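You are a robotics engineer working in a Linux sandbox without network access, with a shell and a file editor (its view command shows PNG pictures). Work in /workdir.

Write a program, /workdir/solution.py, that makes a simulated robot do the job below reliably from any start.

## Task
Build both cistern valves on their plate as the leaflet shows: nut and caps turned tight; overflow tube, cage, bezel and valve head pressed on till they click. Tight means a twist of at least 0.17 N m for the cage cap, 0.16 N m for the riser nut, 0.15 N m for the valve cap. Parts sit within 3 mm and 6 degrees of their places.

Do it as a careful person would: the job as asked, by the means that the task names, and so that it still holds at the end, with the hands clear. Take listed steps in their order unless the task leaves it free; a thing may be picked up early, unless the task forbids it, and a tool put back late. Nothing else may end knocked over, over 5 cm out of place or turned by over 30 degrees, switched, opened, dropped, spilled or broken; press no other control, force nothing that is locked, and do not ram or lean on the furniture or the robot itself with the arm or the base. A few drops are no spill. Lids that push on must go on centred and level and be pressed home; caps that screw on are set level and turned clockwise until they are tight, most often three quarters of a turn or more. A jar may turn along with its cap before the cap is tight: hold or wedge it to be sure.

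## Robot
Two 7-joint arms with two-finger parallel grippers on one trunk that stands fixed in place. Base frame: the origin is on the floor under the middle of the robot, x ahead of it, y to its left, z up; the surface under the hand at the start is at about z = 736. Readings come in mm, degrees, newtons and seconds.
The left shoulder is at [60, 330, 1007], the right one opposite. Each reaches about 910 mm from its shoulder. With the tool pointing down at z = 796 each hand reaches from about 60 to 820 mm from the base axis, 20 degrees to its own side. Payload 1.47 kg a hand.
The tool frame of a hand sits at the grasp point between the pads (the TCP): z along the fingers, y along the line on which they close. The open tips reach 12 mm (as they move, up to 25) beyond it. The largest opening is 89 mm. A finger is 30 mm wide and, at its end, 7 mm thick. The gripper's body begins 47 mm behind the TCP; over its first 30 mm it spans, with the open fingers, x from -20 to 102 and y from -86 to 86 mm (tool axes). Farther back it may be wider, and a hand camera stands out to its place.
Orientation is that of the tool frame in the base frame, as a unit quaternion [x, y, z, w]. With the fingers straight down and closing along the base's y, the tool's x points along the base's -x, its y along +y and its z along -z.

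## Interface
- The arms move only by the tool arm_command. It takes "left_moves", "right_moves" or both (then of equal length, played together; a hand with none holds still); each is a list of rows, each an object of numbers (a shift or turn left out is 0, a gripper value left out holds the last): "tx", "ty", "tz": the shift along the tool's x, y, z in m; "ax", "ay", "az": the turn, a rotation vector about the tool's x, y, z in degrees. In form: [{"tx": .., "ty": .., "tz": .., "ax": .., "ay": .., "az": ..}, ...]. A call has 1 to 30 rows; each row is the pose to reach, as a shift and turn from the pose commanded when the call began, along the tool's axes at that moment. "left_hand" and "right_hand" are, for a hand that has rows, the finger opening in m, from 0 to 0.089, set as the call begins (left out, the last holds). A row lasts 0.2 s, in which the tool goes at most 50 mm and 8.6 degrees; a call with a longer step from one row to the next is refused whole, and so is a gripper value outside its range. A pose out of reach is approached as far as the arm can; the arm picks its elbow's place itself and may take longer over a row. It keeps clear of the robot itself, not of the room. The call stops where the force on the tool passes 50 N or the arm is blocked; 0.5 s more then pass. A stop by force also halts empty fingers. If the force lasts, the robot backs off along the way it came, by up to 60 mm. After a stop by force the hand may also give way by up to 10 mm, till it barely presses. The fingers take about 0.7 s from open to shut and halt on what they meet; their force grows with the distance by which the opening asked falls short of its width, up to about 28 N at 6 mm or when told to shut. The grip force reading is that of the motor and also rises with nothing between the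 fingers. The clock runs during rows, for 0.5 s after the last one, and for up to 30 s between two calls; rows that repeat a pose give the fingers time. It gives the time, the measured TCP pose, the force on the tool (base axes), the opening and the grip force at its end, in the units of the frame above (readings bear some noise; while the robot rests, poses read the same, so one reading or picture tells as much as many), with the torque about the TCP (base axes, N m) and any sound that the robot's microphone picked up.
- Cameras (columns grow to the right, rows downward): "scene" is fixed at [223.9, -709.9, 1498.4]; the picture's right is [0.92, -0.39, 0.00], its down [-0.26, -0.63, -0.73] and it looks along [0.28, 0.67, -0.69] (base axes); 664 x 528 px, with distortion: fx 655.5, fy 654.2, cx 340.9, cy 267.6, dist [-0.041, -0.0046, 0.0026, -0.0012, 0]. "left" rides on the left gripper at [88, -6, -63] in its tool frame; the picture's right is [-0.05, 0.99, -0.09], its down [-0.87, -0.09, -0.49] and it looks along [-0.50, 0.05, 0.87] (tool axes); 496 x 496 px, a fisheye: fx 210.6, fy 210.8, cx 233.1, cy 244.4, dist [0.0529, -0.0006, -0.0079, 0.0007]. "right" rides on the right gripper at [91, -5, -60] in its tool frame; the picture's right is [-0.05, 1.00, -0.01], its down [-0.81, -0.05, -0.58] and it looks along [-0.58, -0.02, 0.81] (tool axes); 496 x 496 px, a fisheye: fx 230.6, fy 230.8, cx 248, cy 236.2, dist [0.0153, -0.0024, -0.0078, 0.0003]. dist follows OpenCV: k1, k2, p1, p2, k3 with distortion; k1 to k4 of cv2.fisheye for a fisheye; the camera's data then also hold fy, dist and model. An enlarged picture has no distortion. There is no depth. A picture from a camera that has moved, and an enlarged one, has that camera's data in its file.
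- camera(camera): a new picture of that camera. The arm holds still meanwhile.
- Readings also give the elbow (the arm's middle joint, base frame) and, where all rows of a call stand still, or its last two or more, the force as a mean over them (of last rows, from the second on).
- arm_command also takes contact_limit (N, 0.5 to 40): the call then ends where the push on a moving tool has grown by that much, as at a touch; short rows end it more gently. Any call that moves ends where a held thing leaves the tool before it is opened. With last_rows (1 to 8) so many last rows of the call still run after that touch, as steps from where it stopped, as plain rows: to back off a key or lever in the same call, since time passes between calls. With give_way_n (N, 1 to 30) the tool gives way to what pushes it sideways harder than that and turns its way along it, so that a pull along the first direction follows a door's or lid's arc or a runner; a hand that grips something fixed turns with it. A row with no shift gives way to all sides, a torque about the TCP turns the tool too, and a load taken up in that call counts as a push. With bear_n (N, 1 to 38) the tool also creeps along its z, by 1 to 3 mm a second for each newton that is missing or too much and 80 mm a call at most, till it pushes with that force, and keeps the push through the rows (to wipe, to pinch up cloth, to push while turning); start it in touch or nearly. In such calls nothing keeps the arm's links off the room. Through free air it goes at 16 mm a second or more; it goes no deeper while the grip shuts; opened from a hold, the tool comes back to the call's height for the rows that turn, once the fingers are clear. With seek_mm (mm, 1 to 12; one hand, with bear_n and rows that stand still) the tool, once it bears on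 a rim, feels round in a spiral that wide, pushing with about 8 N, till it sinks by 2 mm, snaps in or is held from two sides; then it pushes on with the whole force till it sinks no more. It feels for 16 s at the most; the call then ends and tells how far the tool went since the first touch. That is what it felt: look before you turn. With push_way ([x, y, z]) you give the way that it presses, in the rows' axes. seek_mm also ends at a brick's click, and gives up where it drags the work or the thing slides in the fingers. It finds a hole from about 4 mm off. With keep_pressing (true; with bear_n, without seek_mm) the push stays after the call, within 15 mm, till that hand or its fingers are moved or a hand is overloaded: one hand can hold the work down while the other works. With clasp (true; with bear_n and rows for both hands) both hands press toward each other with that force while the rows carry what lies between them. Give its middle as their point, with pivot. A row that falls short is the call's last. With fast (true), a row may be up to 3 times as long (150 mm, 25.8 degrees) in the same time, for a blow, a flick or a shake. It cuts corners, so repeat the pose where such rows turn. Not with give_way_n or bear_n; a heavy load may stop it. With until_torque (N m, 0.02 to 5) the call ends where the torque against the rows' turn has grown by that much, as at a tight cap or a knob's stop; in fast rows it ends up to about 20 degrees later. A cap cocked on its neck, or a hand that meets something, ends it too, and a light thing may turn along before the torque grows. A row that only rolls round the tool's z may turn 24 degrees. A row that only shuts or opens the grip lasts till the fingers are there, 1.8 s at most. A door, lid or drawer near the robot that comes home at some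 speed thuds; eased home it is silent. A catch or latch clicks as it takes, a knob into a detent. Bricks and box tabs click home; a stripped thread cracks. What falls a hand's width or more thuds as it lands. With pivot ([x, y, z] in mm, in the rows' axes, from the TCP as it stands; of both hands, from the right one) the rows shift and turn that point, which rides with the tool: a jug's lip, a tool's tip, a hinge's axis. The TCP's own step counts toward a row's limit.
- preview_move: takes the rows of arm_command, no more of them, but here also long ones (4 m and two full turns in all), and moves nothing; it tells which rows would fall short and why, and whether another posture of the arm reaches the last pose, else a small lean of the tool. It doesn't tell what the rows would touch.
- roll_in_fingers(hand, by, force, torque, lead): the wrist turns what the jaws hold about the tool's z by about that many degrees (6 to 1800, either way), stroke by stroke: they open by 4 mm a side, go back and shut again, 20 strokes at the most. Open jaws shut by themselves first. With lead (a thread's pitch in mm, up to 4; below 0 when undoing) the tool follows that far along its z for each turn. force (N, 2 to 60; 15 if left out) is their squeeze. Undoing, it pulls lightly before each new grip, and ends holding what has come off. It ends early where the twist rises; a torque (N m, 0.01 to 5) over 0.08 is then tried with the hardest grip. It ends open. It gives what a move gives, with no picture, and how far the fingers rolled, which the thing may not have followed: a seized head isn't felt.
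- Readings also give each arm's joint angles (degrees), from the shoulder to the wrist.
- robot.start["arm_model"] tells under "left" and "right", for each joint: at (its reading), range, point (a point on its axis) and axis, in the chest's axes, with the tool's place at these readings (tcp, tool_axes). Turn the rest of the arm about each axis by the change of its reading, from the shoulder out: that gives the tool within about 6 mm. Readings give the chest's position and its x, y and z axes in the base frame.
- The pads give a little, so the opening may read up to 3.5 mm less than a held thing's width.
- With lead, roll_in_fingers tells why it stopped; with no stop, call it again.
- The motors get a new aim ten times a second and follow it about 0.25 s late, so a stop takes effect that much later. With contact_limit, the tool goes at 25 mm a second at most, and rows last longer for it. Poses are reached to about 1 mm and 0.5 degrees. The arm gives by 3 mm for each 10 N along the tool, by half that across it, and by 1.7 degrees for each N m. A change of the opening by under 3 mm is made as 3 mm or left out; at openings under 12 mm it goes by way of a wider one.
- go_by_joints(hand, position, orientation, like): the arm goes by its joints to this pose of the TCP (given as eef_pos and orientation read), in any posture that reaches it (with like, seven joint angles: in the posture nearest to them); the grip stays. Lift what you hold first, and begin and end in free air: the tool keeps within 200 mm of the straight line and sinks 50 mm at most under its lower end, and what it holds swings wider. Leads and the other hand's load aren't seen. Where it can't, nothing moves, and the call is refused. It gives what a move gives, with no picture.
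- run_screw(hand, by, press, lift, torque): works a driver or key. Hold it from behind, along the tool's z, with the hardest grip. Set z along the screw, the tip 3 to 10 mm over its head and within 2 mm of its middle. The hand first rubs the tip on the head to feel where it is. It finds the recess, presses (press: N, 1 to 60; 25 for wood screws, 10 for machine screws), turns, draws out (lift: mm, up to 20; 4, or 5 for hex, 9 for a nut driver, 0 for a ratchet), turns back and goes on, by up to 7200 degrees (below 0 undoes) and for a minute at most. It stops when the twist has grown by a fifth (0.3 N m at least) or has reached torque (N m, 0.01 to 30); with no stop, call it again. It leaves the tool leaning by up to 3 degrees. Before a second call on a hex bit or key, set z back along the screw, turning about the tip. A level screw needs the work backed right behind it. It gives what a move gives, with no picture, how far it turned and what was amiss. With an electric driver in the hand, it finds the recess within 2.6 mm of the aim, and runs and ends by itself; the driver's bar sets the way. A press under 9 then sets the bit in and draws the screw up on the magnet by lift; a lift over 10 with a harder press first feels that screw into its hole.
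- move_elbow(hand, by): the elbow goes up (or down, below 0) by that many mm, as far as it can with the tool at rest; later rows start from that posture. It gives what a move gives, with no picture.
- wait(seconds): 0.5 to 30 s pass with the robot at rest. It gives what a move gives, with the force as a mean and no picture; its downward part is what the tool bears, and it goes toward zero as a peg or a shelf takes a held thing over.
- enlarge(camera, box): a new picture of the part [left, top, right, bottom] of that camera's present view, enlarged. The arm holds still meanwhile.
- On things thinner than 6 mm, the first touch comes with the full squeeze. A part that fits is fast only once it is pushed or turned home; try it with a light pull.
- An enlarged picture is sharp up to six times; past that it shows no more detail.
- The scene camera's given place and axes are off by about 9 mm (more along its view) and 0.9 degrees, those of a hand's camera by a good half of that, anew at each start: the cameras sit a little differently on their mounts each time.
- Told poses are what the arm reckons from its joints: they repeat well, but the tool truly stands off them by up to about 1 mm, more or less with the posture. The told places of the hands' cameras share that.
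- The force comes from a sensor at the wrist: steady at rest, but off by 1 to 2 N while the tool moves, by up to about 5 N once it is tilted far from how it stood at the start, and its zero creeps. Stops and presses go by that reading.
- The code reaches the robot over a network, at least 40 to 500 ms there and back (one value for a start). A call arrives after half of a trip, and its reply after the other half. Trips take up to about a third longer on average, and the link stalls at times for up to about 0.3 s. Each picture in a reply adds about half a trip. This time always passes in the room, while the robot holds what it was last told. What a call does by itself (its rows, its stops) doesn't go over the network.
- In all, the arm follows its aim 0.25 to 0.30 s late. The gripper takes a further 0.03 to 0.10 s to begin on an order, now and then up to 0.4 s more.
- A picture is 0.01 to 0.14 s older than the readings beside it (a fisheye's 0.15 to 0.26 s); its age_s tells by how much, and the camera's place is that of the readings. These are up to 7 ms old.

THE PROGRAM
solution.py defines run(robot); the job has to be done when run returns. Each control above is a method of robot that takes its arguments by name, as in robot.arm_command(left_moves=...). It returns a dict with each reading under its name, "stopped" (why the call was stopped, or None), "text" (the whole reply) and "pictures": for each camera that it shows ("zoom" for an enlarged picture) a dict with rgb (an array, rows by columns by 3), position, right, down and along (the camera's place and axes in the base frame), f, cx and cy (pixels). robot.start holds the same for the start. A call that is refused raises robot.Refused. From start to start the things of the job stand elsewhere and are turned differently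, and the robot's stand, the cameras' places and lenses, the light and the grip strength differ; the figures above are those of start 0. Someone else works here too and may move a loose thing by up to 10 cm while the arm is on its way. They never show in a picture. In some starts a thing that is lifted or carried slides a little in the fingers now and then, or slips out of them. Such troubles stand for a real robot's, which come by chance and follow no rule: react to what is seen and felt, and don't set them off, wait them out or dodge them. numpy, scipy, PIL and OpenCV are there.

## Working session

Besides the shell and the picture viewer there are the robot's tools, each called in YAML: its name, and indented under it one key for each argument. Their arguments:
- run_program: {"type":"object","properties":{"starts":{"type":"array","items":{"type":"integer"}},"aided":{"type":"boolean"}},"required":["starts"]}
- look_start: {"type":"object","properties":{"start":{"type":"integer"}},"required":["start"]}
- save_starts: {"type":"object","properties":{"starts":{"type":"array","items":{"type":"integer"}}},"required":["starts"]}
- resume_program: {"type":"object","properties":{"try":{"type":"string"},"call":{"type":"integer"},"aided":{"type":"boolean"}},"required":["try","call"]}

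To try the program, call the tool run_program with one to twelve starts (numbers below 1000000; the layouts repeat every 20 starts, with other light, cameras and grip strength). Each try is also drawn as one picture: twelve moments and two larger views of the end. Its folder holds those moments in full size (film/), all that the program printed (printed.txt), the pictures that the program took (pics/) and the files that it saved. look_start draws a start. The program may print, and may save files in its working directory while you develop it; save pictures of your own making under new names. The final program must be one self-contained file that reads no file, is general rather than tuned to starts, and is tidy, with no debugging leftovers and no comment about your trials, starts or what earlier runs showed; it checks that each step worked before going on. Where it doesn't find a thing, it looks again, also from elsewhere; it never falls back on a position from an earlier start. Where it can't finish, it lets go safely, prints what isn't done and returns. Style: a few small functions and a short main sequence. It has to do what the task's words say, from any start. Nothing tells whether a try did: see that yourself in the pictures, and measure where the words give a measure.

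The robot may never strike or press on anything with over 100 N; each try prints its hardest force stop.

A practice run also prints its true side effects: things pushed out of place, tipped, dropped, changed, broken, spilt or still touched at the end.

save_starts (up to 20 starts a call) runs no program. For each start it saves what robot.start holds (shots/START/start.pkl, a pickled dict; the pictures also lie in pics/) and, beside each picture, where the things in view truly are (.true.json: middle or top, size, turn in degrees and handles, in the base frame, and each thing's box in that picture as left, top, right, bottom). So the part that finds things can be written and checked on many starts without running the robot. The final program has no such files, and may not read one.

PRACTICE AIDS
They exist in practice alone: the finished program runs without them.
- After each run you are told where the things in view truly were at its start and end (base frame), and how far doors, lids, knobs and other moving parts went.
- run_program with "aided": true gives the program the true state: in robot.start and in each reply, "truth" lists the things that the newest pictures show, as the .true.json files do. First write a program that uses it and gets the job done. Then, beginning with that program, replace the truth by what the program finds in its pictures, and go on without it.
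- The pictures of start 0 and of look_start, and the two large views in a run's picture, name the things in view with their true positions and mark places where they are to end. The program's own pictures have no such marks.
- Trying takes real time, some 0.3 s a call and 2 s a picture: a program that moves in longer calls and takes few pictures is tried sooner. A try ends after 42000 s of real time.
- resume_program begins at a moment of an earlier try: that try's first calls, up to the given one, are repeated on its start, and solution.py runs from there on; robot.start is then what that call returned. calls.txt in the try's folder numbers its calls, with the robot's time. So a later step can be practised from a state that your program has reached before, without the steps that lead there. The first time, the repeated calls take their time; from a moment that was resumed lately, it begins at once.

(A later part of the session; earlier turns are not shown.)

```bash
cd /workdir && cat src/3_arm.py src/4_survey.py
```

```text
# ---------------------------------------------------------------- the arms

OPEN = 88.0
PALM = -46.0  # along the tool, from the TCP


def fingertip(width):
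    """How far the tips reach beyond the TCP at this opening."""
    return np.sqrt(55 ** 2 - (width / 2 - 9) ** 2) - 30


@dataclass(frozen=True)
class Hand:
    """The gripper at a pose and an opening, as a set of boxes."""
    at: np.ndarray
    axes: np.ndarray
    width: float

    @property
    def boxes(self):
        half, tip = self.width / 2, fingertip(self.width)
        finger = np.array([[(-15, half, tip - 8), (15, half + 7, tip)],
                           [(-16, half, tip - 42), (16, half + 13, tip - 8)],
                           [(-18, half, -80), (18, 53 + 0.76 * half, tip - 42)]])
        rest = [[(-20, -50, -80), (29, 50, PALM)], [(-55, -45, -135), (75, 45, -80)],
                [(70, -32, -105), (116, 24, -56)], [(-55, -55, -300), (55, 55, -135)]]
        return np.vstack([finger, np.sort(finger * [1, -1, 1], 1), rest])

    @property
    def lowest(self):
        return self.at[2] + (self.boxes * self.axes[2]).min(1).sum(1).min()

    @property
    def skin(self):
        points = [grid(*np.linspace(low, high, 8).T) for low, high in self.boxes]
        return self.at + np.vstack(points) @ self.axes.T

    def moved(self, shift, rotation=np.eye(3)):
        return Hand(rotation @ self.at + shift, rotation @ self.axes, self.width)

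    def back(self, way):
        return self.moved(-way * self.axes[:, 2])

    def opened(self, by):
        return replace(self, width=min(OPEN, self.width + by))

    def gap(self, points, limit=40):
        """The least distance to the points; below zero if one is inside."""
        local = (points - self.at) @ self.axes
        local = local[(abs(local - [30, 0, -137]) < np.array([86, 87, 163]) + limit).all(1), None]
        low, high = self.boxes.transpose(1, 0, 2)
        out = np.maximum(low - local, local - high)
        return (norm(np.maximum(out, 0)) + np.minimum(out.max(2), 0)).min(initial=limit)

    def hides(self, points, eye):
        start, way = (eye - self.at) @ self.axes, (points - eye) @ self.axes + 1e-9
        cuts = (self.boxes[:6] + [[-1], [1]] - start) / way[:, None, None]
        return (np.maximum(cuts.min(2).max(2), 0) < np.minimum(cuts.max(2).min(2), 1)).any(1)


def pointing_down(angle, lean=0):
    """Tool axes with the camera toward the angle and the fingers leaning toward the camera's side."""
    return frame(-UP, heading(angle)) @ turn([0, lean, 0])


class Arm:
    """One arm with its camera, and what it holds."""

    def __init__(self, robot, name):
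        self.robot, self.name, self.side = robot, name, 1 if name == "left" else -1
        self.shoulder = np.array([60, 330 * self.side, robot.start["chest position"][2]])
        self.held = None  # a Body, in the tool's frame
        self.clicks = 0  # how many it has heard, less the pops of parts that came loose
        self.datum = np.zeros(3)  # added to its readings, so that both arms agree on where things are
        self.read(robot.start)
        self.aim = self.hand  # the commanded pose, which the measured one wavers around
        self.lens = robot.start["pictures"][name]
        self.eye = (self.lens["position"] - self.hand.at) @ self.hand.axes
        self.sight = self.hand.axes.T @ camera_axes(self.lens)
        self.mount = np.zeros(6)  # how the camera truly sits: shift and turn in its own axes
        self.white = np.zeros(2)  # the tint that it gives the plate

    def read(self, reply):
        self.reply = reply
        self.hand = Hand(self.datum + reply[self.name + "_eef_pos"],
                         Rotation.from_quat(reply[self.name + "_orientation"]).as_matrix(),
                         reply[self.name + "_grip_width"])
        self.force, self.moment = np.array(reply[self.name + "_force"]), np.array(reply[self.name + "_moment"])
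        heard = str(reply.get("heard"))
        self.clicks += ("snap" in heard or "click" in heard) - ("pop" in heard)
        return reply

    def rezero(self, shift):
        self.datum = self.datum + shift
        self.aim, self.hand = self.aim.moved(shift), self.hand.moved(shift)

    def holds(self, body):
        self.held = body.moved(-self.hand.at @ self.hand.axes, self.hand.axes.T)

    @property
    def load(self):
        return self.held and self.held.moved(self.hand.at, self.hand.axes)

    @property
    def gripping(self):
        return self.hand.width > 5 and self.reply[self.name + "_grip_force"] > 3

    def wrist(self, hand):
        """The way from the shoulder to the wrist, which sits beside the tool's axis."""
        way = hand.back(247).at - self.shoulder
        return way - 76 * frame(hand.axes[:, 2], way)[:, 0]

    def slack(self, hand):
        """How much farther the wrist could be from the shoulder."""
        return 645 - norm(self.wrist(hand))

    def leeway(self, hand):
        """How much nearer the wrist could come to the trunk or to the other arm's shoulder."""
        wrist = hand.back(247).at[:2]
        return min(norm(wrist) - 240, norm(wrist - self.shoulder[:2] * [1, -1]) - 360, norm(wrist - self.shoulder[:2]) - 170)

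    def within_reach(self, hand):
        for _ in range(4):
            hand = hand.moved(unit((hand.at - self.shoulder) * FLAT) * min(0, self.slack(hand)))
            hand = hand.moved(heading(180) * min(0, self.leeway(hand) + 10))
        return hand

    def gap(self, hand, points):
        """The least distance of the hand and the bulky wrist from the points."""
        return min(hand.gap(points), norm(points - self.shoulder - self.wrist(hand)).min(initial=200) - 100)

    def bend(self, hand):
        """The angle between the forearm and the tool, with the elbow up."""
        wrist = self.wrist(hand)
        drop = np.degrees(np.arccos(min(1, (norm(wrist) ** 2 + 351 ** 2 - 298 ** 2) / (702 * norm(wrist))))) + 13
        return norm(swing(turn(drop * unit(np.cross(UP, wrist))) @ unit(wrist), hand.axes[:, 2]))

    def attitude(self, hand):
        """The tool's lean from straight down (x, y) and its roll against the way from the shoulder."""
        lean = swing(-UP, hand.axes[:, 2])
        roll = bearing(turn(-lean) @ hand.axes[:, 0]) - bearing(hand.at - self.shoulder)
        middle = 25 * self.side * np.sign(self.reply[self.name + "_joint angles"][6])
        return lean + UP * (middle + wrap(roll - middle))

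    def between(self, start, end, shares):
        """Poses on the straight way between two, rolling the way that the wrist can."""
        a, b = [self.attitude(hand) + UP * bearing(hand.at - self.shoulder) for hand in (start, end)]
        return [Hand(start.at + s * (end.at - start.at), turn((a + s * (b - a)) * FLAT)
                     @ pointing_down(a[2] + s * (b[2] - a[2])), end.width) for s in shares]

    def steps(self, start, end, shift, angle=8):
        """Poses on the straight way between two, at most so far apart."""
        tenths = self.between(start, end, np.linspace(0, 1, 11))
        turning = 10 * max(norm(turn_vector(a.axes.T @ b.axes)) for a, b in zip(tenths, tenths[1:]))
        count = int(max(norm(end.at - start.at) / shift, turning / angle)) + 1
        return self.between(start, end, np.arange(1, count + 1) / count)

    def path(self, *hands):
        """The rows' poses from here through the given ones."""
        poses = [self.aim]
        for start, end in zip((self.aim, *hands), hands):
            for pose in self.steps(start, end, 45, 7.5):
                poses += self.steps(poses[-1], self.within_reach(pose), 49)
        return poses[1:]

    def rows(self, poses):
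        at, axes = self.aim.at, self.aim.axes
        steps = [np.r_[(pose.at - at) @ axes / 1000, turn_vector(axes.T @ pose.axes)].tolist() for pose in poses]
        return {self.name + "_moves": [dict(zip(("tx", "ty", "tz", "ax", "ay", "az"), step)) for step in steps]}

    def follow(self, poses, width=None, **options):
        """Runs through the poses; tells whether something stopped the arm."""
        if width is not None:
            options[self.name + "_hand"] = float(np.clip(width, 0, OPEN)) / 1000
        while poses:
            opening = self.hand.width
            stopped = self.read(self.robot.arm_command(**self.rows(poses[:22]), **options))["stopped"]
            self.aim = self.hand if stopped else poses[:22][-1]
            if not stopped:
                poses = poses[22:]
            elif "left the tool" in stopped and self.hand.width > opening - 3:  # a light hold also sets this off
                poses = self.path(*poses[int(stopped.split()[3]) - 1:])
            else:
                return True
        return False

    def go(self, *hands, width=None):
        poses = self.path(*hands)
        stopped = self.follow(poses + 2 * poses[-1:], width)
        miss = norm(self.hand.at - poses[-1].at)
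        self.aim = self.between(self.aim, self.hand, [0.3 if miss < 2 else 1])[0]
        if stopped or miss > 8:
            raise Trouble(f"the {self.name} arm did not get where it should")

    def untwist(self, height):
        """If the joints have wound up toward their ends, unwinds them at that height, near the shoulder."""
        joints = np.array(self.reply[self.name + "_joint angles"])
        if (abs(joints[[0, 2, 4]]) > (155 if self.held else [115, 115, 140])).any() or joints[5] < 0:
            way, back = bearing(self.hand.at - self.shoulder), self.aim
            hand = Hand((self.shoulder + 450 * heading(way)) * FLAT + height * UP, pointing_down(way), back.width)
            self.aim = self.hand
            self.follow(self.path(hand))
            with suppress(self.robot.Refused):
                self.read(self.robot.go_by_joints(hand=self.name, position=(hand.at - self.datum).tolist(),
                                                  orientation=Rotation.from_matrix(hand.axes).as_quat().tolist(),
                                                  like=[-self.side * way, 10, 0, 100, 0, 70, 0]))
            self.aim = self.hand
            self.go(back.moved((height - back.at[2]) / 2 * UP), back)

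    def feel(self, goal, force, step):
        """Goes slowly to the goal; tells whether it touched something on the way."""
        return self.follow(self.steps(self.aim, goal, step), contact_limit=force)

    def touch(self, hand, reach):
        """Feels for the table where the camera saw it; gives how far off it is, and corrects the camera's place."""
        if self.feel(hand.moved((reach + 3) * UP), 4, 5) or not self.feel(hand.moved(-reach * UP), 3, 1.5):
            raise Trouble(f"the {self.name} hand did not feel the table")
        self.press(2, hand.at[2] - reach)
        rise = (self.hand.at - hand.at) * UP
        self.mount[:3] += rise @ hand.axes @ self.sight
        return rise

    def grip(self, width):
        self.follow([self.aim], width)

    def centre_on(self, point):
        """Gets the point midway between the open fingers."""
        for _ in range(5):
            across = self.hand.axes[:, 1]
            off = (point - self.hand.at) @ across
            if abs(off) > 0.35:
                self.follow([self.aim.moved(off * across)])

    def take_hold(self, centre, width):
        """Shuts the fingers on a fixed thing in stages, so as not to knock it; gives its centre as they feel it."""
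        self.centre_on(centre)
        for opening in (width + 2, width - 1, 0):
            self.grip(opening)
        if abs(self.hand.width - width) > 4:
            raise Trouble("the fingers missed what they should hold")
        across = self.hand.axes[:, 1]
        return centre + across * ((self.hand.at - centre) @ across)

    @property
    def strain(self):
        """The force on the hand, with its tipping torque counted as a side force on top of a valve."""
        return self.force + np.cross(self.moment, UP) / 0.15

    def wrench(self, centre):
        """The strain, and the twist about the vertical through the centre."""
        return np.r_[self.strain, (self.moment + np.cross(self.hand.at - centre, self.force) / 1000)[2]]

    def press(self, force, floor=0):
        """Pushes straight down until it takes that force, clicks or the TCP is at the floor; then eases off.

        The arm bends outward under the push, which each step makes up for.
        """
        start, rest, clicks = self.aim, self.strain, self.clicks
        outward = unit((start.at - self.shoulder) * FLAT)
        for _ in range(40):
            push = self.strain - rest
            if self.clicks != clicks or push[2] > force or self.hand.at[2] < floor + 0.5:
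                break
            sideways = (0.15 * push + 0.012 * push[2] * (start.at - self.hand.at)) * FLAT - 0.25 * outward * (push[2] > 2)
            self.follow([self.aim.moved(sideways - min(2, self.hand.at[2] - floor) * UP)])
        self.follow(self.steps(self.aim, replace(start, at=self.hand.at), 3))

    def seek(self):
        """Taps round the spot where the load has caught, until it sinks."""
        start = self.aim
        ways = [heading(bearing(start.axes[:, 0]) + angle) for angle in (0, 180, 60, 240, 120, 300)]
        for shift in [np.zeros(3)] + [reach * way for reach in (1.5, 3) for way in ways]:
            if shift.any():
                self.follow([self.aim.moved(2.5 * UP)])
                self.feel(start.moved(shift + 2.5 * UP), 3, 1)
                self.feel(self.hand.moved(-5.5 * UP), 2, 1)
            self.press(6, start.at[2] - 3)
            if self.hand.at[2] < start.at[2] - 2:
                return True
        self.follow([self.aim.moved(2.5 * UP)])
        self.feel(start.moved(2.5 * UP), 3, 1)
        return False

    def enlarge(self, way, spread):
        """A picture in that direction from the camera, reaching so many degrees to each side."""
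        way, lens = way @ self.hand.axes @ self.sight, self.lens
        angle = np.arctan2(norm(way[:2]), way[2])
        pixel = unit(way[:2]) * lens["f"] * angle * (1 + lens["dist"][0] * angle ** 2) + [lens["cx"], lens["cy"]]
        half = lens["f"] * np.radians(spread)
        box = np.clip(np.r_[pixel - half, pixel + half], [0, 0, 20, 20], [476, 476, 496, 496])
        picture = self.robot.enlarge(camera=self.name, box=box.astype(int).tolist())["pictures"]["zoom"]
        axes = camera_axes(picture)
        return View(cv2.GaussianBlur(picture["rgb"].astype("f"), (0, 0), 0.8),
                    self.datum + picture["position"] + axes @ self.mount[:3], axes @ turn(self.mount[3:]),
                    picture["f"], np.array([picture["cx"], picture["cy"]]) - 0.5,
                    [self.hand, self.load] if self.held else [self.hand], self.white)

    def look(self, body, margin=10):
        """An enlarged picture of the place where the body should be."""
        camera = self.hand.at + self.hand.axes @ self.eye
        rays = unit(body.skin - camera)
        way = unit(rays.min(0) + rays.max(0))
        return self.enlarge(way, np.degrees(np.arccos((rays @ way).min()) + margin / norm(body.middle - camera)))

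    def overview(self, level):
        """A wide picture of the table under the camera."""
        ways = [turn([side, 0, 0]) @ turn([0, -ahead, 0]) @ -UP for side in (-29, 0, 29) for ahead in (-6, 25)]
        return mosaic([self.enlarge(way, 17.5) for way in ways], level)


def camera_axes(picture):
    return np.array([picture["right"], picture["down"], picture["along"]]).T


# ---------------------------------------------------------------- what lies where

CELL = 1.5
PLATE = grid(np.linspace(-117.3, 126.7, 50), np.linspace(-57.2, 57.2, 24), [0])  # from between its two posts
PLATE_HEIGHT = 11.2


def bare_table(views, ground):
    """Which of the ground points show as smooth table in some view."""
    bare = np.zeros(ground.shape[:2], bool)
    for view in views:
        edges = norm(view.sample(view.edge_map(ground[0, 0]), ground)) + 0 * view.sample(view.image, ground)[..., 0]
        labels = ndimage.label(ndimage.binary_erosion(edges < 0.15 + 3 * np.nanmedian(edges)))[0]
        bare |= ndimage.binary_dilation(labels == np.bincount(labels.ravel())[1:].argmax() + 1, iterations=2)
    return bare


def grown(mask, by):
    if by < 0:
        return ~grown(~mask, -by)
    return ndimage.distance_transform_edt(~mask) * CELL <= by


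def rests(name, scale, fallen):
    """The ways in which a part can rest on the origin."""
    upright = Body(name, np.zeros(3), UP, scale)
    sides = list(lying(name, scale, range(0, 360, 4 if upright.height > 60 else 8)))
    return [upright] + [upright.reversed] * (fallen and not upright.shape.symmetric) + sides * bool(fallen or upright.shape.height > 95)


def sightings(poses, views, cells, covered):
    """The likeliest places of a part among the cells: [(match, body, the view that shows it best)]."""
    found = []
    for pose in poses:
        places = cells
        for end in () if pose.standing else (pose.foot, pose.top):
            places = places[covered(places + 0.8 * end)]
        patches = (places // [70, 70, 5]) @ [100, 1, 10000]
        for patch in np.unique(patches):
            shifts = places[patches == patch]
            body = pose.moved(shifts.mean(0))
            near = sorted(views, key=lambda view: norm(view.eye - body.foot))[:4]
            near = [view for view in near if view.shows(body.middle[None])[0]]
            found += [(*search(body, near[:2], shifts - shifts.mean(0)), near)] if near else []
    return [(*max((fit(pose, near[:3], *leeway(body)) for pose in slopes(body)), key=first), near[0])
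            for _, body, near in sorted(found, key=first)[-10:]]


def slopes(body):
    """The body, and if it lies, also at the other slopes that a rib or the plate's edge under it would give."""
    return [body.spun(angle * unit(np.cross(UP, body.axis))) for angle in ([0] if body.standing else [0, -4, 4, -8, 8])]


def leeway(body):
    """How far the place and the tilt of a part on the table may be off its first guess."""
    return ((3, 3, 0.7), 0) if body.standing else ((3, 3, 3), 5)


class Bench:
    """What is known of the table and of the things on it."""

    def __init__(self):
        self.level, self.scale = 740.0, 1.0
        self.fitted, self.loose = {}, {}
        self.clicks = 0  # how many the fitted parts have given
        self.hands = []  # that hold a valve meanwhile
        self.fallen = set()  # the parts that have left the fingers, and may now lie any way
        self.misses = []  # sightings that a closer look did not bear out
        self.blocked = []  # grips that the hand did not get to, or from which the part did not show
        self.clutter = self.spots = np.zeros((0, 3))

    @property
    def plate(self):
        seat, inlet = self.fitted["seat"].foot, self.fitted["inlet"].foot
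        return (seat + inlet) / 2 + self.scale * PLATE @ frame(UP, seat - inlet).T

    def obstacles(self, *but):
        bodies = [body for name, body in {**self.fitted, **self.loose}.items() if name not in but]
        return np.vstack([self.clutter] + [thing.skin for thing in bodies + self.hands])

    def beside(self, body):
        """The obstacles other than the body and the valve that it is on."""
        return self.obstacles(body.name, *[other.name for other in self.stack(body)])

    def home(self, step):
        """The part of this step where it belongs."""
        post = self.fitted[step.post]
        level = min(body.foot[2] for body in (post, *self.stack(post))) + step.level * self.scale
        return Body(step.name, post.top * FLAT + level * UP, UP, self.scale)

    def stack(self, body):
        """The other fitted things on the same axis."""
        return [other for other in self.fitted.values()
                if other.name != body.name and norm((other.foot - body.foot) * FLAT) < 30]

    def recentre(self, post):
        """Notes where a fitted thing was just seen, and the rest of its valve with it."""
        level = self.fitted[post.name].foot[2]
        for body in self.stack(post):
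            self.fitted[body.name] = replace(body, foot=post.foot + (body.foot[2] - level) * UP, axis=UP)
        self.fitted[post.name] = post

    def take_stock(self, views, names, least=0.12):
        """Finds the named parts in the overviews, and at first what else there is to keep clear of."""
        xs, ys = np.arange(100, 1040, CELL), np.arange(-750, 750, CELL)
        ground = grid(xs, ys, [self.level]).reshape(len(xs), len(ys), 3)
        bare = ~grown(grown(~bare_table(views, ground), -2), 2)
        plate = cKDTree(self.plate[:, :2]).query(ground[..., :2], distance_upper_bound=4)[0] < 4
        large = grown(grown(~bare & ~plate, -60), 64)
        covered = grown(grown(~bare & ~plate & ~large, 18), -16)
        cells, wide = ground[grown(covered, -4)], grown(covered | plate, 3)
        if self.fallen & set(names):
            posts = np.array([self.fitted[post].foot for post in ("seat", "inlet")])
            deck = ground[plate] * FLAT + posts[0] * UP
            cells = np.vstack([cells, deck[(norm(deck[:, None] - posts) > [42, 22]).all(1)]])

        def is_covered(points):
            return wide[tuple(np.clip(((points - ground[0, 0])[:, :2] / CELL).astype(int), 0, [len(xs) - 1, len(ys) - 1]).T)]

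        guesses = []
        for name in names:
            poses = rests(name, self.scale, name in self.fallen)
            for match, body, view in sightings(poses, views, cells, is_covered):
                doubt = sum(miss.name == name and overlap(miss, body) for miss in self.misses)
                doubt += 0.5 * (name in self.fallen and not body.upright)
                guesses.append((match - 0.03 * view.off_colour(body) ** 2 - 0.1 * doubt, body))
        for score, body in sorted(guesses, key=first, reverse=True):
            if score > least and body.name not in self.loose and not any(overlap(body, b) for b in self.loose.values()):
                self.loose[body.name] = body
        if len(self.spots):
            return
        known = [self.plate]
        for body in self.loose.values():
            eye = min((view.eye for view in views), key=lambda eye: norm(eye - body.middle))
            known += [body.skin, eye + (body.skin - eye) * (self.level - eye[2]) / (body.skin - eye)[:, 2:]]
        known = cKDTree(np.vstack(known)[:, :2])
        odd = ground[::3, ::3][(~bare & ~large)[::3, ::3]]
        odd = odd[known.query(odd[:, :2])[0] > 14] + 13 * UP
        depth = np.cumsum(ndimage.maximum_filter1d(large, 30, 1) & (xs[:, None] > self.plate[:, 0].max()), 0) * CELL
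        leaflet = (ground + 2.4 * depth[..., None] * UP)[::3, ::8][((depth > 0) & (depth < 120))[::3, ::8]]
        self.clutter = np.vstack([self.plate, odd, leaflet[abs(leaflet[:, 1] - self.plate[:, 1].mean()) < 450]])
        self.spots = ground[::16, ::16][grown(~large & ~plate, -45)[::16, ::16]]


def overlap(a, b):
    """Whether two parts would have to be in each other."""
    cores = [np.linspace(body.foot, body.top, 9)[2:-2] * FLAT for body in (a, b)]
    return norm(cores[0][:, None] - cores[1]).min() < 0.6 * (a.radius + b.radius)
```

```bash
cd /workdir && cat src/5_work.py src/6_hands.py
```

```text
# ---------------------------------------------------------------- getting about

LOOKOUTS = [(420, 140), (680, 140), (680, 440), (400, 440)]


def clear_heights(arm, bench, hands):
    """How high each pose has to be for the hand and its load to clear everything, also what is moved meanwhile."""
    points = bench.obstacles()
    tree, loose = cKDTree(points), [(body.middle, body.skin[:, 2].max()) for body in bench.loose.values()]
    for hand in hands:
        floor = max([bench.level + 15] + [top for middle, top in loose if norm((middle - hand.at) * FLAT) < 230])
        while True:
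            load = arm.held.moved(hand.at, hand.axes).skin if arm.held else hand.at[None]
            if min(hand.lowest - floor, load[:, 2].min() - floor, arm.gap(hand, points), tree.query(load)[0].min() - 16) > 14:
                break
            hand = hand.moved(6 * UP)
        yield hand.at[2]


def travel(arm, bench, goal, stay_high=False):
    """Goes up, across and down to the goal; a part is carried slowly, and no higher than it has to be."""
    way = max(norm((goal.at - arm.hand.at) * FLAT), 3 * norm(arm.attitude(goal) - arm.attitude(arm.hand)))
    hands = arm.between(arm.hand, goal, np.linspace(0, 1, int(way / 20) + 2))
    hands[1:-1] = [hand.moved((min(arm.hand.at[2], goal.at[2]) - hand.at[2]) * UP) for hand in hands[1:-1]]
    heights, order = np.array(list(clear_heights(arm, bench, hands))), np.arange(len(hands))
    heights = (heights - 25 * bool(arm.held) * np.maximum(abs(order - order[:, None]) - 1, 0)).max(1)
    hands = [hand.moved((height - hand.at[2]) * UP) for hand, height in zip(hands, heights)]
    if arm.follow(arm.path(*hands) if arm.held else arm.path(hands[0], hands[-1]), None if arm.held else goal.width):
        raise Trouble(f"the {arm.name} arm was stopped on its way")
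    arm.untwist(bench.level + 380)
    arm.go(hands[-1] if stay_high else goal)


def make_way(arms, worker, bench):
    """Takes every arm but the working one out to its side."""
    for arm in arms:
        rest = Hand(np.array([420, 550 * arm.side, bench.level + 260]), pointing_down(30 * arm.side), OPEN)
        if arm is not worker and norm(arm.hand.at - rest.at) > 20:
            travel(arm, bench, rest)


def overview(arm, bench, x, y):
    axes = pointing_down(0, 22)
    travel(arm, bench, Hand(np.array([x, y, bench.level + 430]) - axes @ arm.eye, axes, OPEN))
    return arm.overview(bench.level)


# ---------------------------------------------------------------- getting ready

def find_seat(arm, bench):
    """The flush valve's seat, roughly."""
    for x, y in LOOKOUTS:
        view = overview(arm, bench, x, y * arm.side)
        places = grid(np.arange(-100, 301, 100) + x, np.arange(-250, 251, 100) + y * arm.side, [bench.level + PLATE_HEIGHT])
        score, seat = max((search(Body("seat", place, UP, scale), [view], around(50, 0, 2))
                           for place in places for scale in (0.96, 1.02, 1.08)), key=first)
        if score > 0.52:
            return seat
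    raise Trouble("the plate was not found")


def calibrate(arm, bench, outlet):
    """Views the seat's dark outlet from several poses, to learn how the camera sits and the kit's size."""
    arm.mount[:] = 0
    rows, sides = [], []
    roll = -1 if arm.attitude(arm.hand)[2] < 0 else 1
    for angle, *offset in ((80, 0, 0, 380), (80, 90, 60, 230), (80, -20, -70, 230), (0, 40, 0, 230),
                           (-80, -20, 70, 230), (-80, 90, -60, 230), (-80, 120, 0, 380)):
        axes = pointing_down(bearing(outlet.foot - arm.shoulder) + roll * angle)
        arm.go(Hand(outlet.foot + axes @ (np.array(offset) * [1, 1, -1] - arm.eye), axes, OPEN))
        view = arm.look(outlet, 25)
        ray = frame(outlet.foot - view.eye, view.axes[:, 0])
        seen = search(outlet, [view], around(20, 0, 1.5))[1]
        match, seen = fit(search(seen, [view], around(3, 11) * [1, 1, 5] @ ray.T)[1], [view], (20, 20, 20))
        if match > 0.74:
            way, weigh = seen.foot - view.eye, (ray * [1, 1, 0.3]).T
            rows.append(weigh @ np.c_[view.axes, np.radians(np.cross(view.axes.T, way)).T, way, -np.eye(3, 2)])
            sides.append(weigh @ (outlet.foot - seen.foot))
    if len(rows) < 5:
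        raise Trouble(f"the {arm.name} camera does not show the seat clearly")
    found = np.linalg.lstsq(np.vstack(rows), np.concatenate(sides), rcond=None)[0]
    print('  resid',abs(np.vstack(rows)@found-np.concatenate(sides)).max())
    arm.mount[:] = found[:6]
    return replace(outlet, foot=outlet.foot + np.r_[found[7:], 0], scale=outlet.scale * (1 + found[6]))


def find_inlet(arm, outlet):
    guess = Body("inlet", outlet.foot + 124.6 * outlet.scale * heading(-90), UP, outlet.scale)
    view = arm.look(guess, 70)
    match, inlet = fit(search(guess, [view], around(70, 0, 2))[1], [view], (3, 3, 0))
    if match < 0.3:
        raise Trouble("the inlet was not found")
    arm.white = view.tint(np.linspace(inlet.foot, outlet.foot, 30)[10:16])
    return inlet


def feel_table(arm, bench):
    """Touches the table at a free spot, to tie the arm's heights to those that its camera sees."""
    room = cKDTree(bench.obstacles()[:, :2]).query(bench.spots[:, :2])[0]
    spot = bench.spots[np.argmax(np.minimum(room, 75) - 0.1 * norm(bench.spots[:, :2] - [480, 300 * arm.side]))]
    hand = Hand(spot + fingertip(0) * UP, pointing_down(bearing(spot - arm.shoulder)), 0)
    travel(arm, bench, hand.moved(70 * UP))
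    arm.rezero(-arm.touch(hand, 26))


def get_ready(arms, bench):
    """Finds the plate, calibrates both cameras on it and looks the whole table over."""
    make_way(arms, arms[0], bench)
    outlet = replace(find_seat(arms[0], bench), name="outlet")
    views = []
    for arm in arms:
        make_way(arms, arm, bench)
        seen = calibrate(arm, bench, outlet)
        outlet = replace(outlet, scale=(outlet.scale + seen.scale) / 2) if views else seen
        arm.rezero(outlet.foot - seen.foot)
        bench.fitted = {"outlet": outlet, "seat": replace(outlet, name="seat"), "inlet": find_inlet(arm, outlet)}
        bench.level, bench.scale = outlet.foot[2] - PLATE_HEIGHT * outlet.scale, outlet.scale
        views += [overview(arm, bench, x, y * arm.side) for x, y in LOOKOUTS]
    bench.take_stock(views, [step.name for step in LEAFLET])
    for arm in arms:
        make_way(arms, arm, bench)
        feel_table(arm, bench)


def look_for(arms, bench, name, near):
    """Looks the table over for a part that isn't where it was, beginning near its last place."""
    if not bench.loose.pop(name, None):
        bench.fallen.add(name)
    places = [(arm, x, y * arm.side) for arm in arms for x, y in LOOKOUTS]
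    views = []
    for arm, x, y in sorted(places, key=lambda place: norm(near[:2] - place[1:] - [60, 0])):
        make_way(arms, arm, bench)
        views.append(overview(arm, bench, x, y))
        if len(views) % 2 == 0:
            bench.take_stock(views, [name], 0.33 if len(views) < len(places) else 0.12)
        if name in bench.loose:
            return
    raise Trouble(f"the {name} is nowhere to be seen")


# ---------------------------------------------------------------- choosing poses

def effort(arm, hand, points):
    """How awkward a pose is, for the arm's limits and for nearby things; infinite if it won't do."""
    slack, roll = min(arm.slack(hand), arm.slack(hand.moved(40 * UP)), arm.leeway(hand)), arm.attitude(hand)[2]
    if slack < 2 or abs(roll) > 145 or arm.bend(hand) < 20:
        return np.inf
    gap = min(arm.gap(hand, points), hand.back(25).gap(points))
    return 120 / gap + 40 / slack + (roll / 90) ** 2 if gap > 0.5 else np.inf


def nearest(arms, body):
    return min(arms, key=lambda arm: norm(arm.shoulder - body.foot))


def easiest(arm, hands, points, across=np.zeros(3)):
    """The least awkward of the poses, if it can be with the fingers closing across the given line."""
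    cost, hand = min(((effort(arm, hand, points) + 8 * abs(hand.axes[:, 1] @ across), hand) for hand in hands), key=first)
    if cost == np.inf:
        raise Trouble(f"no room for the {arm.name} hand")
    return hand


def carried(hand, body, goal, angle=0):
    """Where the hand is once the body in it is at the goal, turned by the angle about the vertical."""
    rotation = turn(angle * UP) @ turn(swing(body.axis, goal.axis))
    return hand.moved(goal.middle - rotation @ body.middle, rotation)


def best_carry(arm, hand, body, goal, points):
    """The least awkward way to have the body at the goal: (effort, hand)."""
    hands = [carried(hand, body, goal, angle) for angle in range(0, 360, 15)]
    return min(((effort(arm, hand.opened(10), points), hand) for hand in hands), key=first)


def grip_on(body, depth, angle, lean=0, shift=(0, 0, 0)):
    """The hand with its fingers on the body and their tips that far from its top or upper end, then shifted."""
    end = body.reversed if body.axis[2] < -0.9 else body
    axes = frame(end.axis, UP + [0.01, 0, 0]) @ pointing_down(angle, lean)
    tips = end.top - depth * end.axis + axes @ shift
    heights = np.arange(0, body.shape.height, 0.4)
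    x, _, z = ((body.foot + np.outer(heights * body.scale, body.axis) - tips) @ axes).T
    between = heights[(abs(x) < 15) & (z < 0)]
    width = 2 * body.scale * body.shape.radius_between(*between[[0, -1]]) if len(between) > 5 else 0
    return Hand(tips, axes, width).back(fingertip(width))


def grips(body, hold):
    """Ways to take a part: (cost, the fingers' lean against its axis, the hand with its fingers on it)."""
    if body.upright:
        depth, shifts, leans = hold * body.scale, ((0, 0), (7, 0), (-7, 0)), (0, 10, 20, 30, 38, -15, -25)
    elif body.standing:
        depth, shifts, leans = body.height - 2, ((0, 0), (6, 0), (12, 0), (17.5, 3)), (30, 45, 53, 59)
    else:
        depth, shifts = min(body.height / 2, 35), ((0, 10), (0, 0), (-4, 0), (4, 0))
        leans = (-45, -37, -30, -55, -75, -90, -105, -120, 60, 75, 90, 105, 120, 135)
    for angle, lean, (side, bite) in itertools.product(range(0, 360, 10), leans, shifts):
        hand = grip_on(body, depth, angle, lean, (side, 0, bite))
        bite -= max(0, body.lowest + 2.3 - hand.lowest) / max(0.5, -hand.axes[2, 2])
        if hand.axes[2, 2] < -0.5 and bite > (3 - depth if body.standing else -4):
            yield 2 * abs(side) - bite, lean, grip_on(body, depth, angle, lean, (side, 0, bite))


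def next_rest(hand, body):
    """How a part held like this is best left at the origin: upright or about to fall so, else on its side."""
    across, upright = unit(hand.axes[:, 1] * FLAT), Body(body.name, np.zeros(3), UP, body.scale)
    tilted = (upright.spun(tilt * across).lowered_to(0) for tilt in sorted(range(-75, 76, 15), key=abs))
    for goal in itertools.chain(itertools.takewhile(lambda goal: goal.rights_itself, tilted),
                                lying(body.name, body.scale, bearing(across) + np.array([90, -90]))):
        pose = carried(hand, body, goal)
        if pose.lowest > (-1 if goal.rights_itself else -8) and pose.axes[2, 2] < -0.48 and goal.axis @ body.axis > -0.9:
            return goal
    return body.moved(-body.middle).lowered_to(0)


def choose_grip(arms, bench, step):
    """The arm, its hand's pose and how much wider to open it, to get the part home with the fewest changes of grip."""
    body, home = bench.loose[step.name], bench.home(step)
    points = bench.obstacles(step.name)
    points = points[norm(points - body.middle) < 350]
    over = Hand(home.foot + (entry(bench, home) + body.height) * UP, pointing_down(0), 0)
    options = []
    for cost, lean, hand in grips(body, step.hold):
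        cost += 100 * sum(norm(hand.at - other.at) < 50 and np.vdot(hand.axes, other.axes) > 2.7 for other in bench.blocked)
        if not body.upright:
            cost += 10 * hand.axes[2, 2] + 30 * abs(hand.axes[2, 1]) + 70 * norm(next_rest(hand, body).axis - UP)
        rooms = [(room, extra) for room, extra in ((22, 0), (14, 2), (7, 12)) if hand.width and
                 (body.upright or all(hand.opened(room).back(way).gap(body.skin) > 2 for way in range(0, 60, 10)))]
        for arm, (room, extra) in itertools.product(arms, rooms):
            if body.upright and (lean or arm.slack(over) < 12):
                extra += 80 + abs(lean)
            options.append((cost + extra + effort(arm, hand.opened(room), points), arm, hand, room))
    cost, *choice = min(options, key=first, default=[np.inf])
    if cost == np.inf:
        raise Trouble(f"no way to take the {step.name}")
    return choice


def entry(bench, home):
    """How far above its home a part is clear of everything on its valve."""
    return max(other.top[2] for other in bench.stack(home)) - home.foot[2]


# ---------------------------------------------------------------- handling

def two_views(arm, bench, body, hover):
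    """Pictures of a body from the hover pose, where the arm then is, and from straight above it."""
    travel(arm, bench, hover.moved((body.middle - hover.at - hover.axes @ arm.eye) * FLAT), stay_high=True)
    above = arm.look(body)
    travel(arm, bench, hover)
    return [arm.look(body), above]


def measure(arm, bench, body, hover):
    """Where exactly a loose part is, and after a fall which way round."""
    views, shifts = two_views(arm, bench, body, hover), around(9, 0 if body.standing else 6)
    poses = slopes(body) + slopes(body.reversed) * (body.name in bench.fallen and not (body.upright and body.shape.symmetric))
    match, seen = max((locate(pose, views, shifts, (2, 2, 2), leeway(body)[1]) for pose in poses),
                      key=lambda found: found[0] + 0.06 * found[1].upright)
    print('  measure',body.name,arm.name,'%.2f col %.1f'%(match,views[0].off_colour(seen)),(seen.foot-body.foot)@frame(UP,views[0].axes[:,0]))
    if match < 0.35 or views[0].off_colour(seen) > 5 or fit(seen, views[:1], (0, 0, 0))[0] < 0.25:
        bench.misses.append(body)
        bench.blocked.append(replace(hover, at=body.middle))
        raise Trouble(f"the {body.name} is not where it was")
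    return seen


def close_on(arm, body, width):
    """Shuts the fingers on a part; on rubber only so far that it keeps its shape."""
    soft, (least, most) = body.name in RUBBER, RUBBER.get(body.name, (-2.5, 4))
    for slack in np.arange(10 if soft else 1) / 20:
        arm.grip(soft * (width - (least + most) / 2 - 0.3))
        print('  close',body.name,'%.1f %.1f'%(width,arm.hand.width-width))
        if least - slack < width - arm.hand.width < most + slack:
            break
        arm.grip(max(width, arm.hand.width) + 4)
    else:
        raise Trouble(f"the fingers missed the {body.name}")
    arm.holds(body)
    flat = max(0, 1 - (arm.hand.width + 0.7) / width) * soft
    arm.held = replace(arm.held, foot=arm.held.foot * [1, 0, 1], axis=unit(arm.held.axis * [1, 0, 1]), squash=(0, flat, 0))


def pick(arm, bench, body, hand, room):
    """Takes a loose part, unless it turns out to lie the other way round; tells whether it did."""
    away = 25 + (body.skin[:, 2].max() - hand.lowest if body.standing else 35)
    bench.loose[body.name] = seen = measure(arm, bench, body, hand.opened(room).back(away))
    if seen.axis @ body.axis < 0.9:
        return False
    hand = carried(hand, body, seen)
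    low = replace(hand, width=2 * body.radius).opened(room)
    low = low.moved((seen.foot[2] - low.lowest) * UP)
    if body.upright and body.top[2] < bench.level + 50 and low.gap(bench.obstacles(body.name)) > 3:
        arm.go(hand.back(away), width=low.width)
        rise = arm.touch(low, 6)
        seen = seen.moved(rise)
        print('  TOUCH',body.name,arm.name,'%.2f'%rise[2],'table %.2f'%(seen.foot[2]-bench.level))
        arm.go(hand.moved(rise))
    else:
        arm.go(hand.back(away - 15))
        arm.centre_on(seen.middle)
        if arm.feel(arm.aim.back(15 - away), 4, 3) and norm(arm.hand.at - hand.at) > 8:
            bench.blocked.append(hand)
            arm.go(hand.back(away))
            raise Trouble(f"something is in the way to the {body.name}")
    arm.centre_on(seen.middle)
    close_on(arm, seen, hand.width)
    del bench.loose[body.name]
    arm.go(arm.aim.moved(30 * UP))
    if not (sees_load(arm) or arm.gripping):
        raise Trouble(f"the {body.name} did not come along")
    return True


def sees_load(arm):
    """Measures how the part sits in the fingers; tells whether it is there."""
    view = arm.look(arm.load)
    view.riders = [arm.hand]
    match, seen = locate(arm.load, [view], around(0, 10, 0.5), (1, 0.7, 0.7), 1)
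    print('  LOAD',seen.name,arm.name,'%.2f'%match,(seen.foot-arm.load.foot)@frame(UP,view.axes[:,0]))
    if match > 0.35:
        arm.holds(seen)
    return match > 0.35


def release(arm, rise):
    body, arm.held = replace(arm.load, squash=(0, 0, 0)), None
    arm.grip(arm.hand.width + 9 + np.mean(RUBBER.get(body.name, 0)))
    arm.go(arm.aim.back(rise))
    return body


def choose_spot(arm, bench, helper):
    """The hand's pose that leaves its part on the table where the helper can take it."""
    body, points = arm.load, bench.obstacles()
    tree, rest = cKDTree(points[:, :2]), next_rest(arm.hand, body)
    far = sum(np.maximum(0, abs(norm((bench.spots - a.shoulder) * FLAT) - 520) - 90) for a in (arm, helper))
    room = np.minimum(tree.query(bench.spots[:, :2])[0], 110)
    best = np.inf, None
    for count, spot in enumerate(bench.spots[np.argsort(far - room + 0.05 * norm(bench.spots - body.middle))]):
        near = points[norm(points - spot) < 400]
        for angle in range(0, 360, 20):
            hand = carried(arm.hand, body, rest.moved(spot), angle)
            cost, goal = effort(arm, hand.opened(10), near), arm.held.moved(hand.at, hand.axes)
            if cost < best[0]:
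                ways = [(way, 0) for way in range(0, 360, 60)] if rest.rights_itself else [(0, -37)]
                cost += min(effort(helper, grip_on(goal, goal.height / 3, *way).opened(14), near) for way in ways)
                best = min(best, (cost + 200 / max(0.1, tree.query(goal.skin[:, :2])[0].min() - 8), hand), key=first)
        if best[0] < 8 + count / 2:
            return best[1]
    raise Trouble(f"no room to set the {body.name} down")


def set_down(arm, bench, helper):
    hand = choose_spot(arm, bench, helper)
    hand = hand.moved(max(0, bench.level - hand.lowest) * UP)
    travel(arm, bench, hand.moved(14 * UP))
    arm.feel(hand.moved(-8 * UP), 3, 1)
    body = release(arm, 75)
    if body.rights_itself:
        body = replace(body, axis=UP).lowered_to(bench.level)
    bench.loose[body.name] = body


def fetch(arms, bench, step):
    """Gets the part into the fingers of an arm that can fit it, upright and taken from above."""
    for _ in range(5):
        arm, hand, room = choose_grip(arms, bench, step)
        make_way(arms, arm, bench)
        if pick(arm, bench, bench.loose[step.name], hand, room):
            home = bench.home(step)
            if arm.held.axis[2] < -0.99 and approach(arm, bench, home)[0] < np.inf:
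                return arm
            set_down(arm, bench, nearest(arms, home))
    raise Trouble(f"the {step.name} could not be brought to its valve")


def approach(arm, bench, home):
    """The hand's pose with the part at home, by a way that the arm can go: (effort, hand)."""
    cost, hand = best_carry(arm, arm.hand, arm.load, home, bench.beside(home))
    return cost if arm.slack(hand.moved((entry(bench, home) + 20) * UP)) > 0 else np.inf, hand
```

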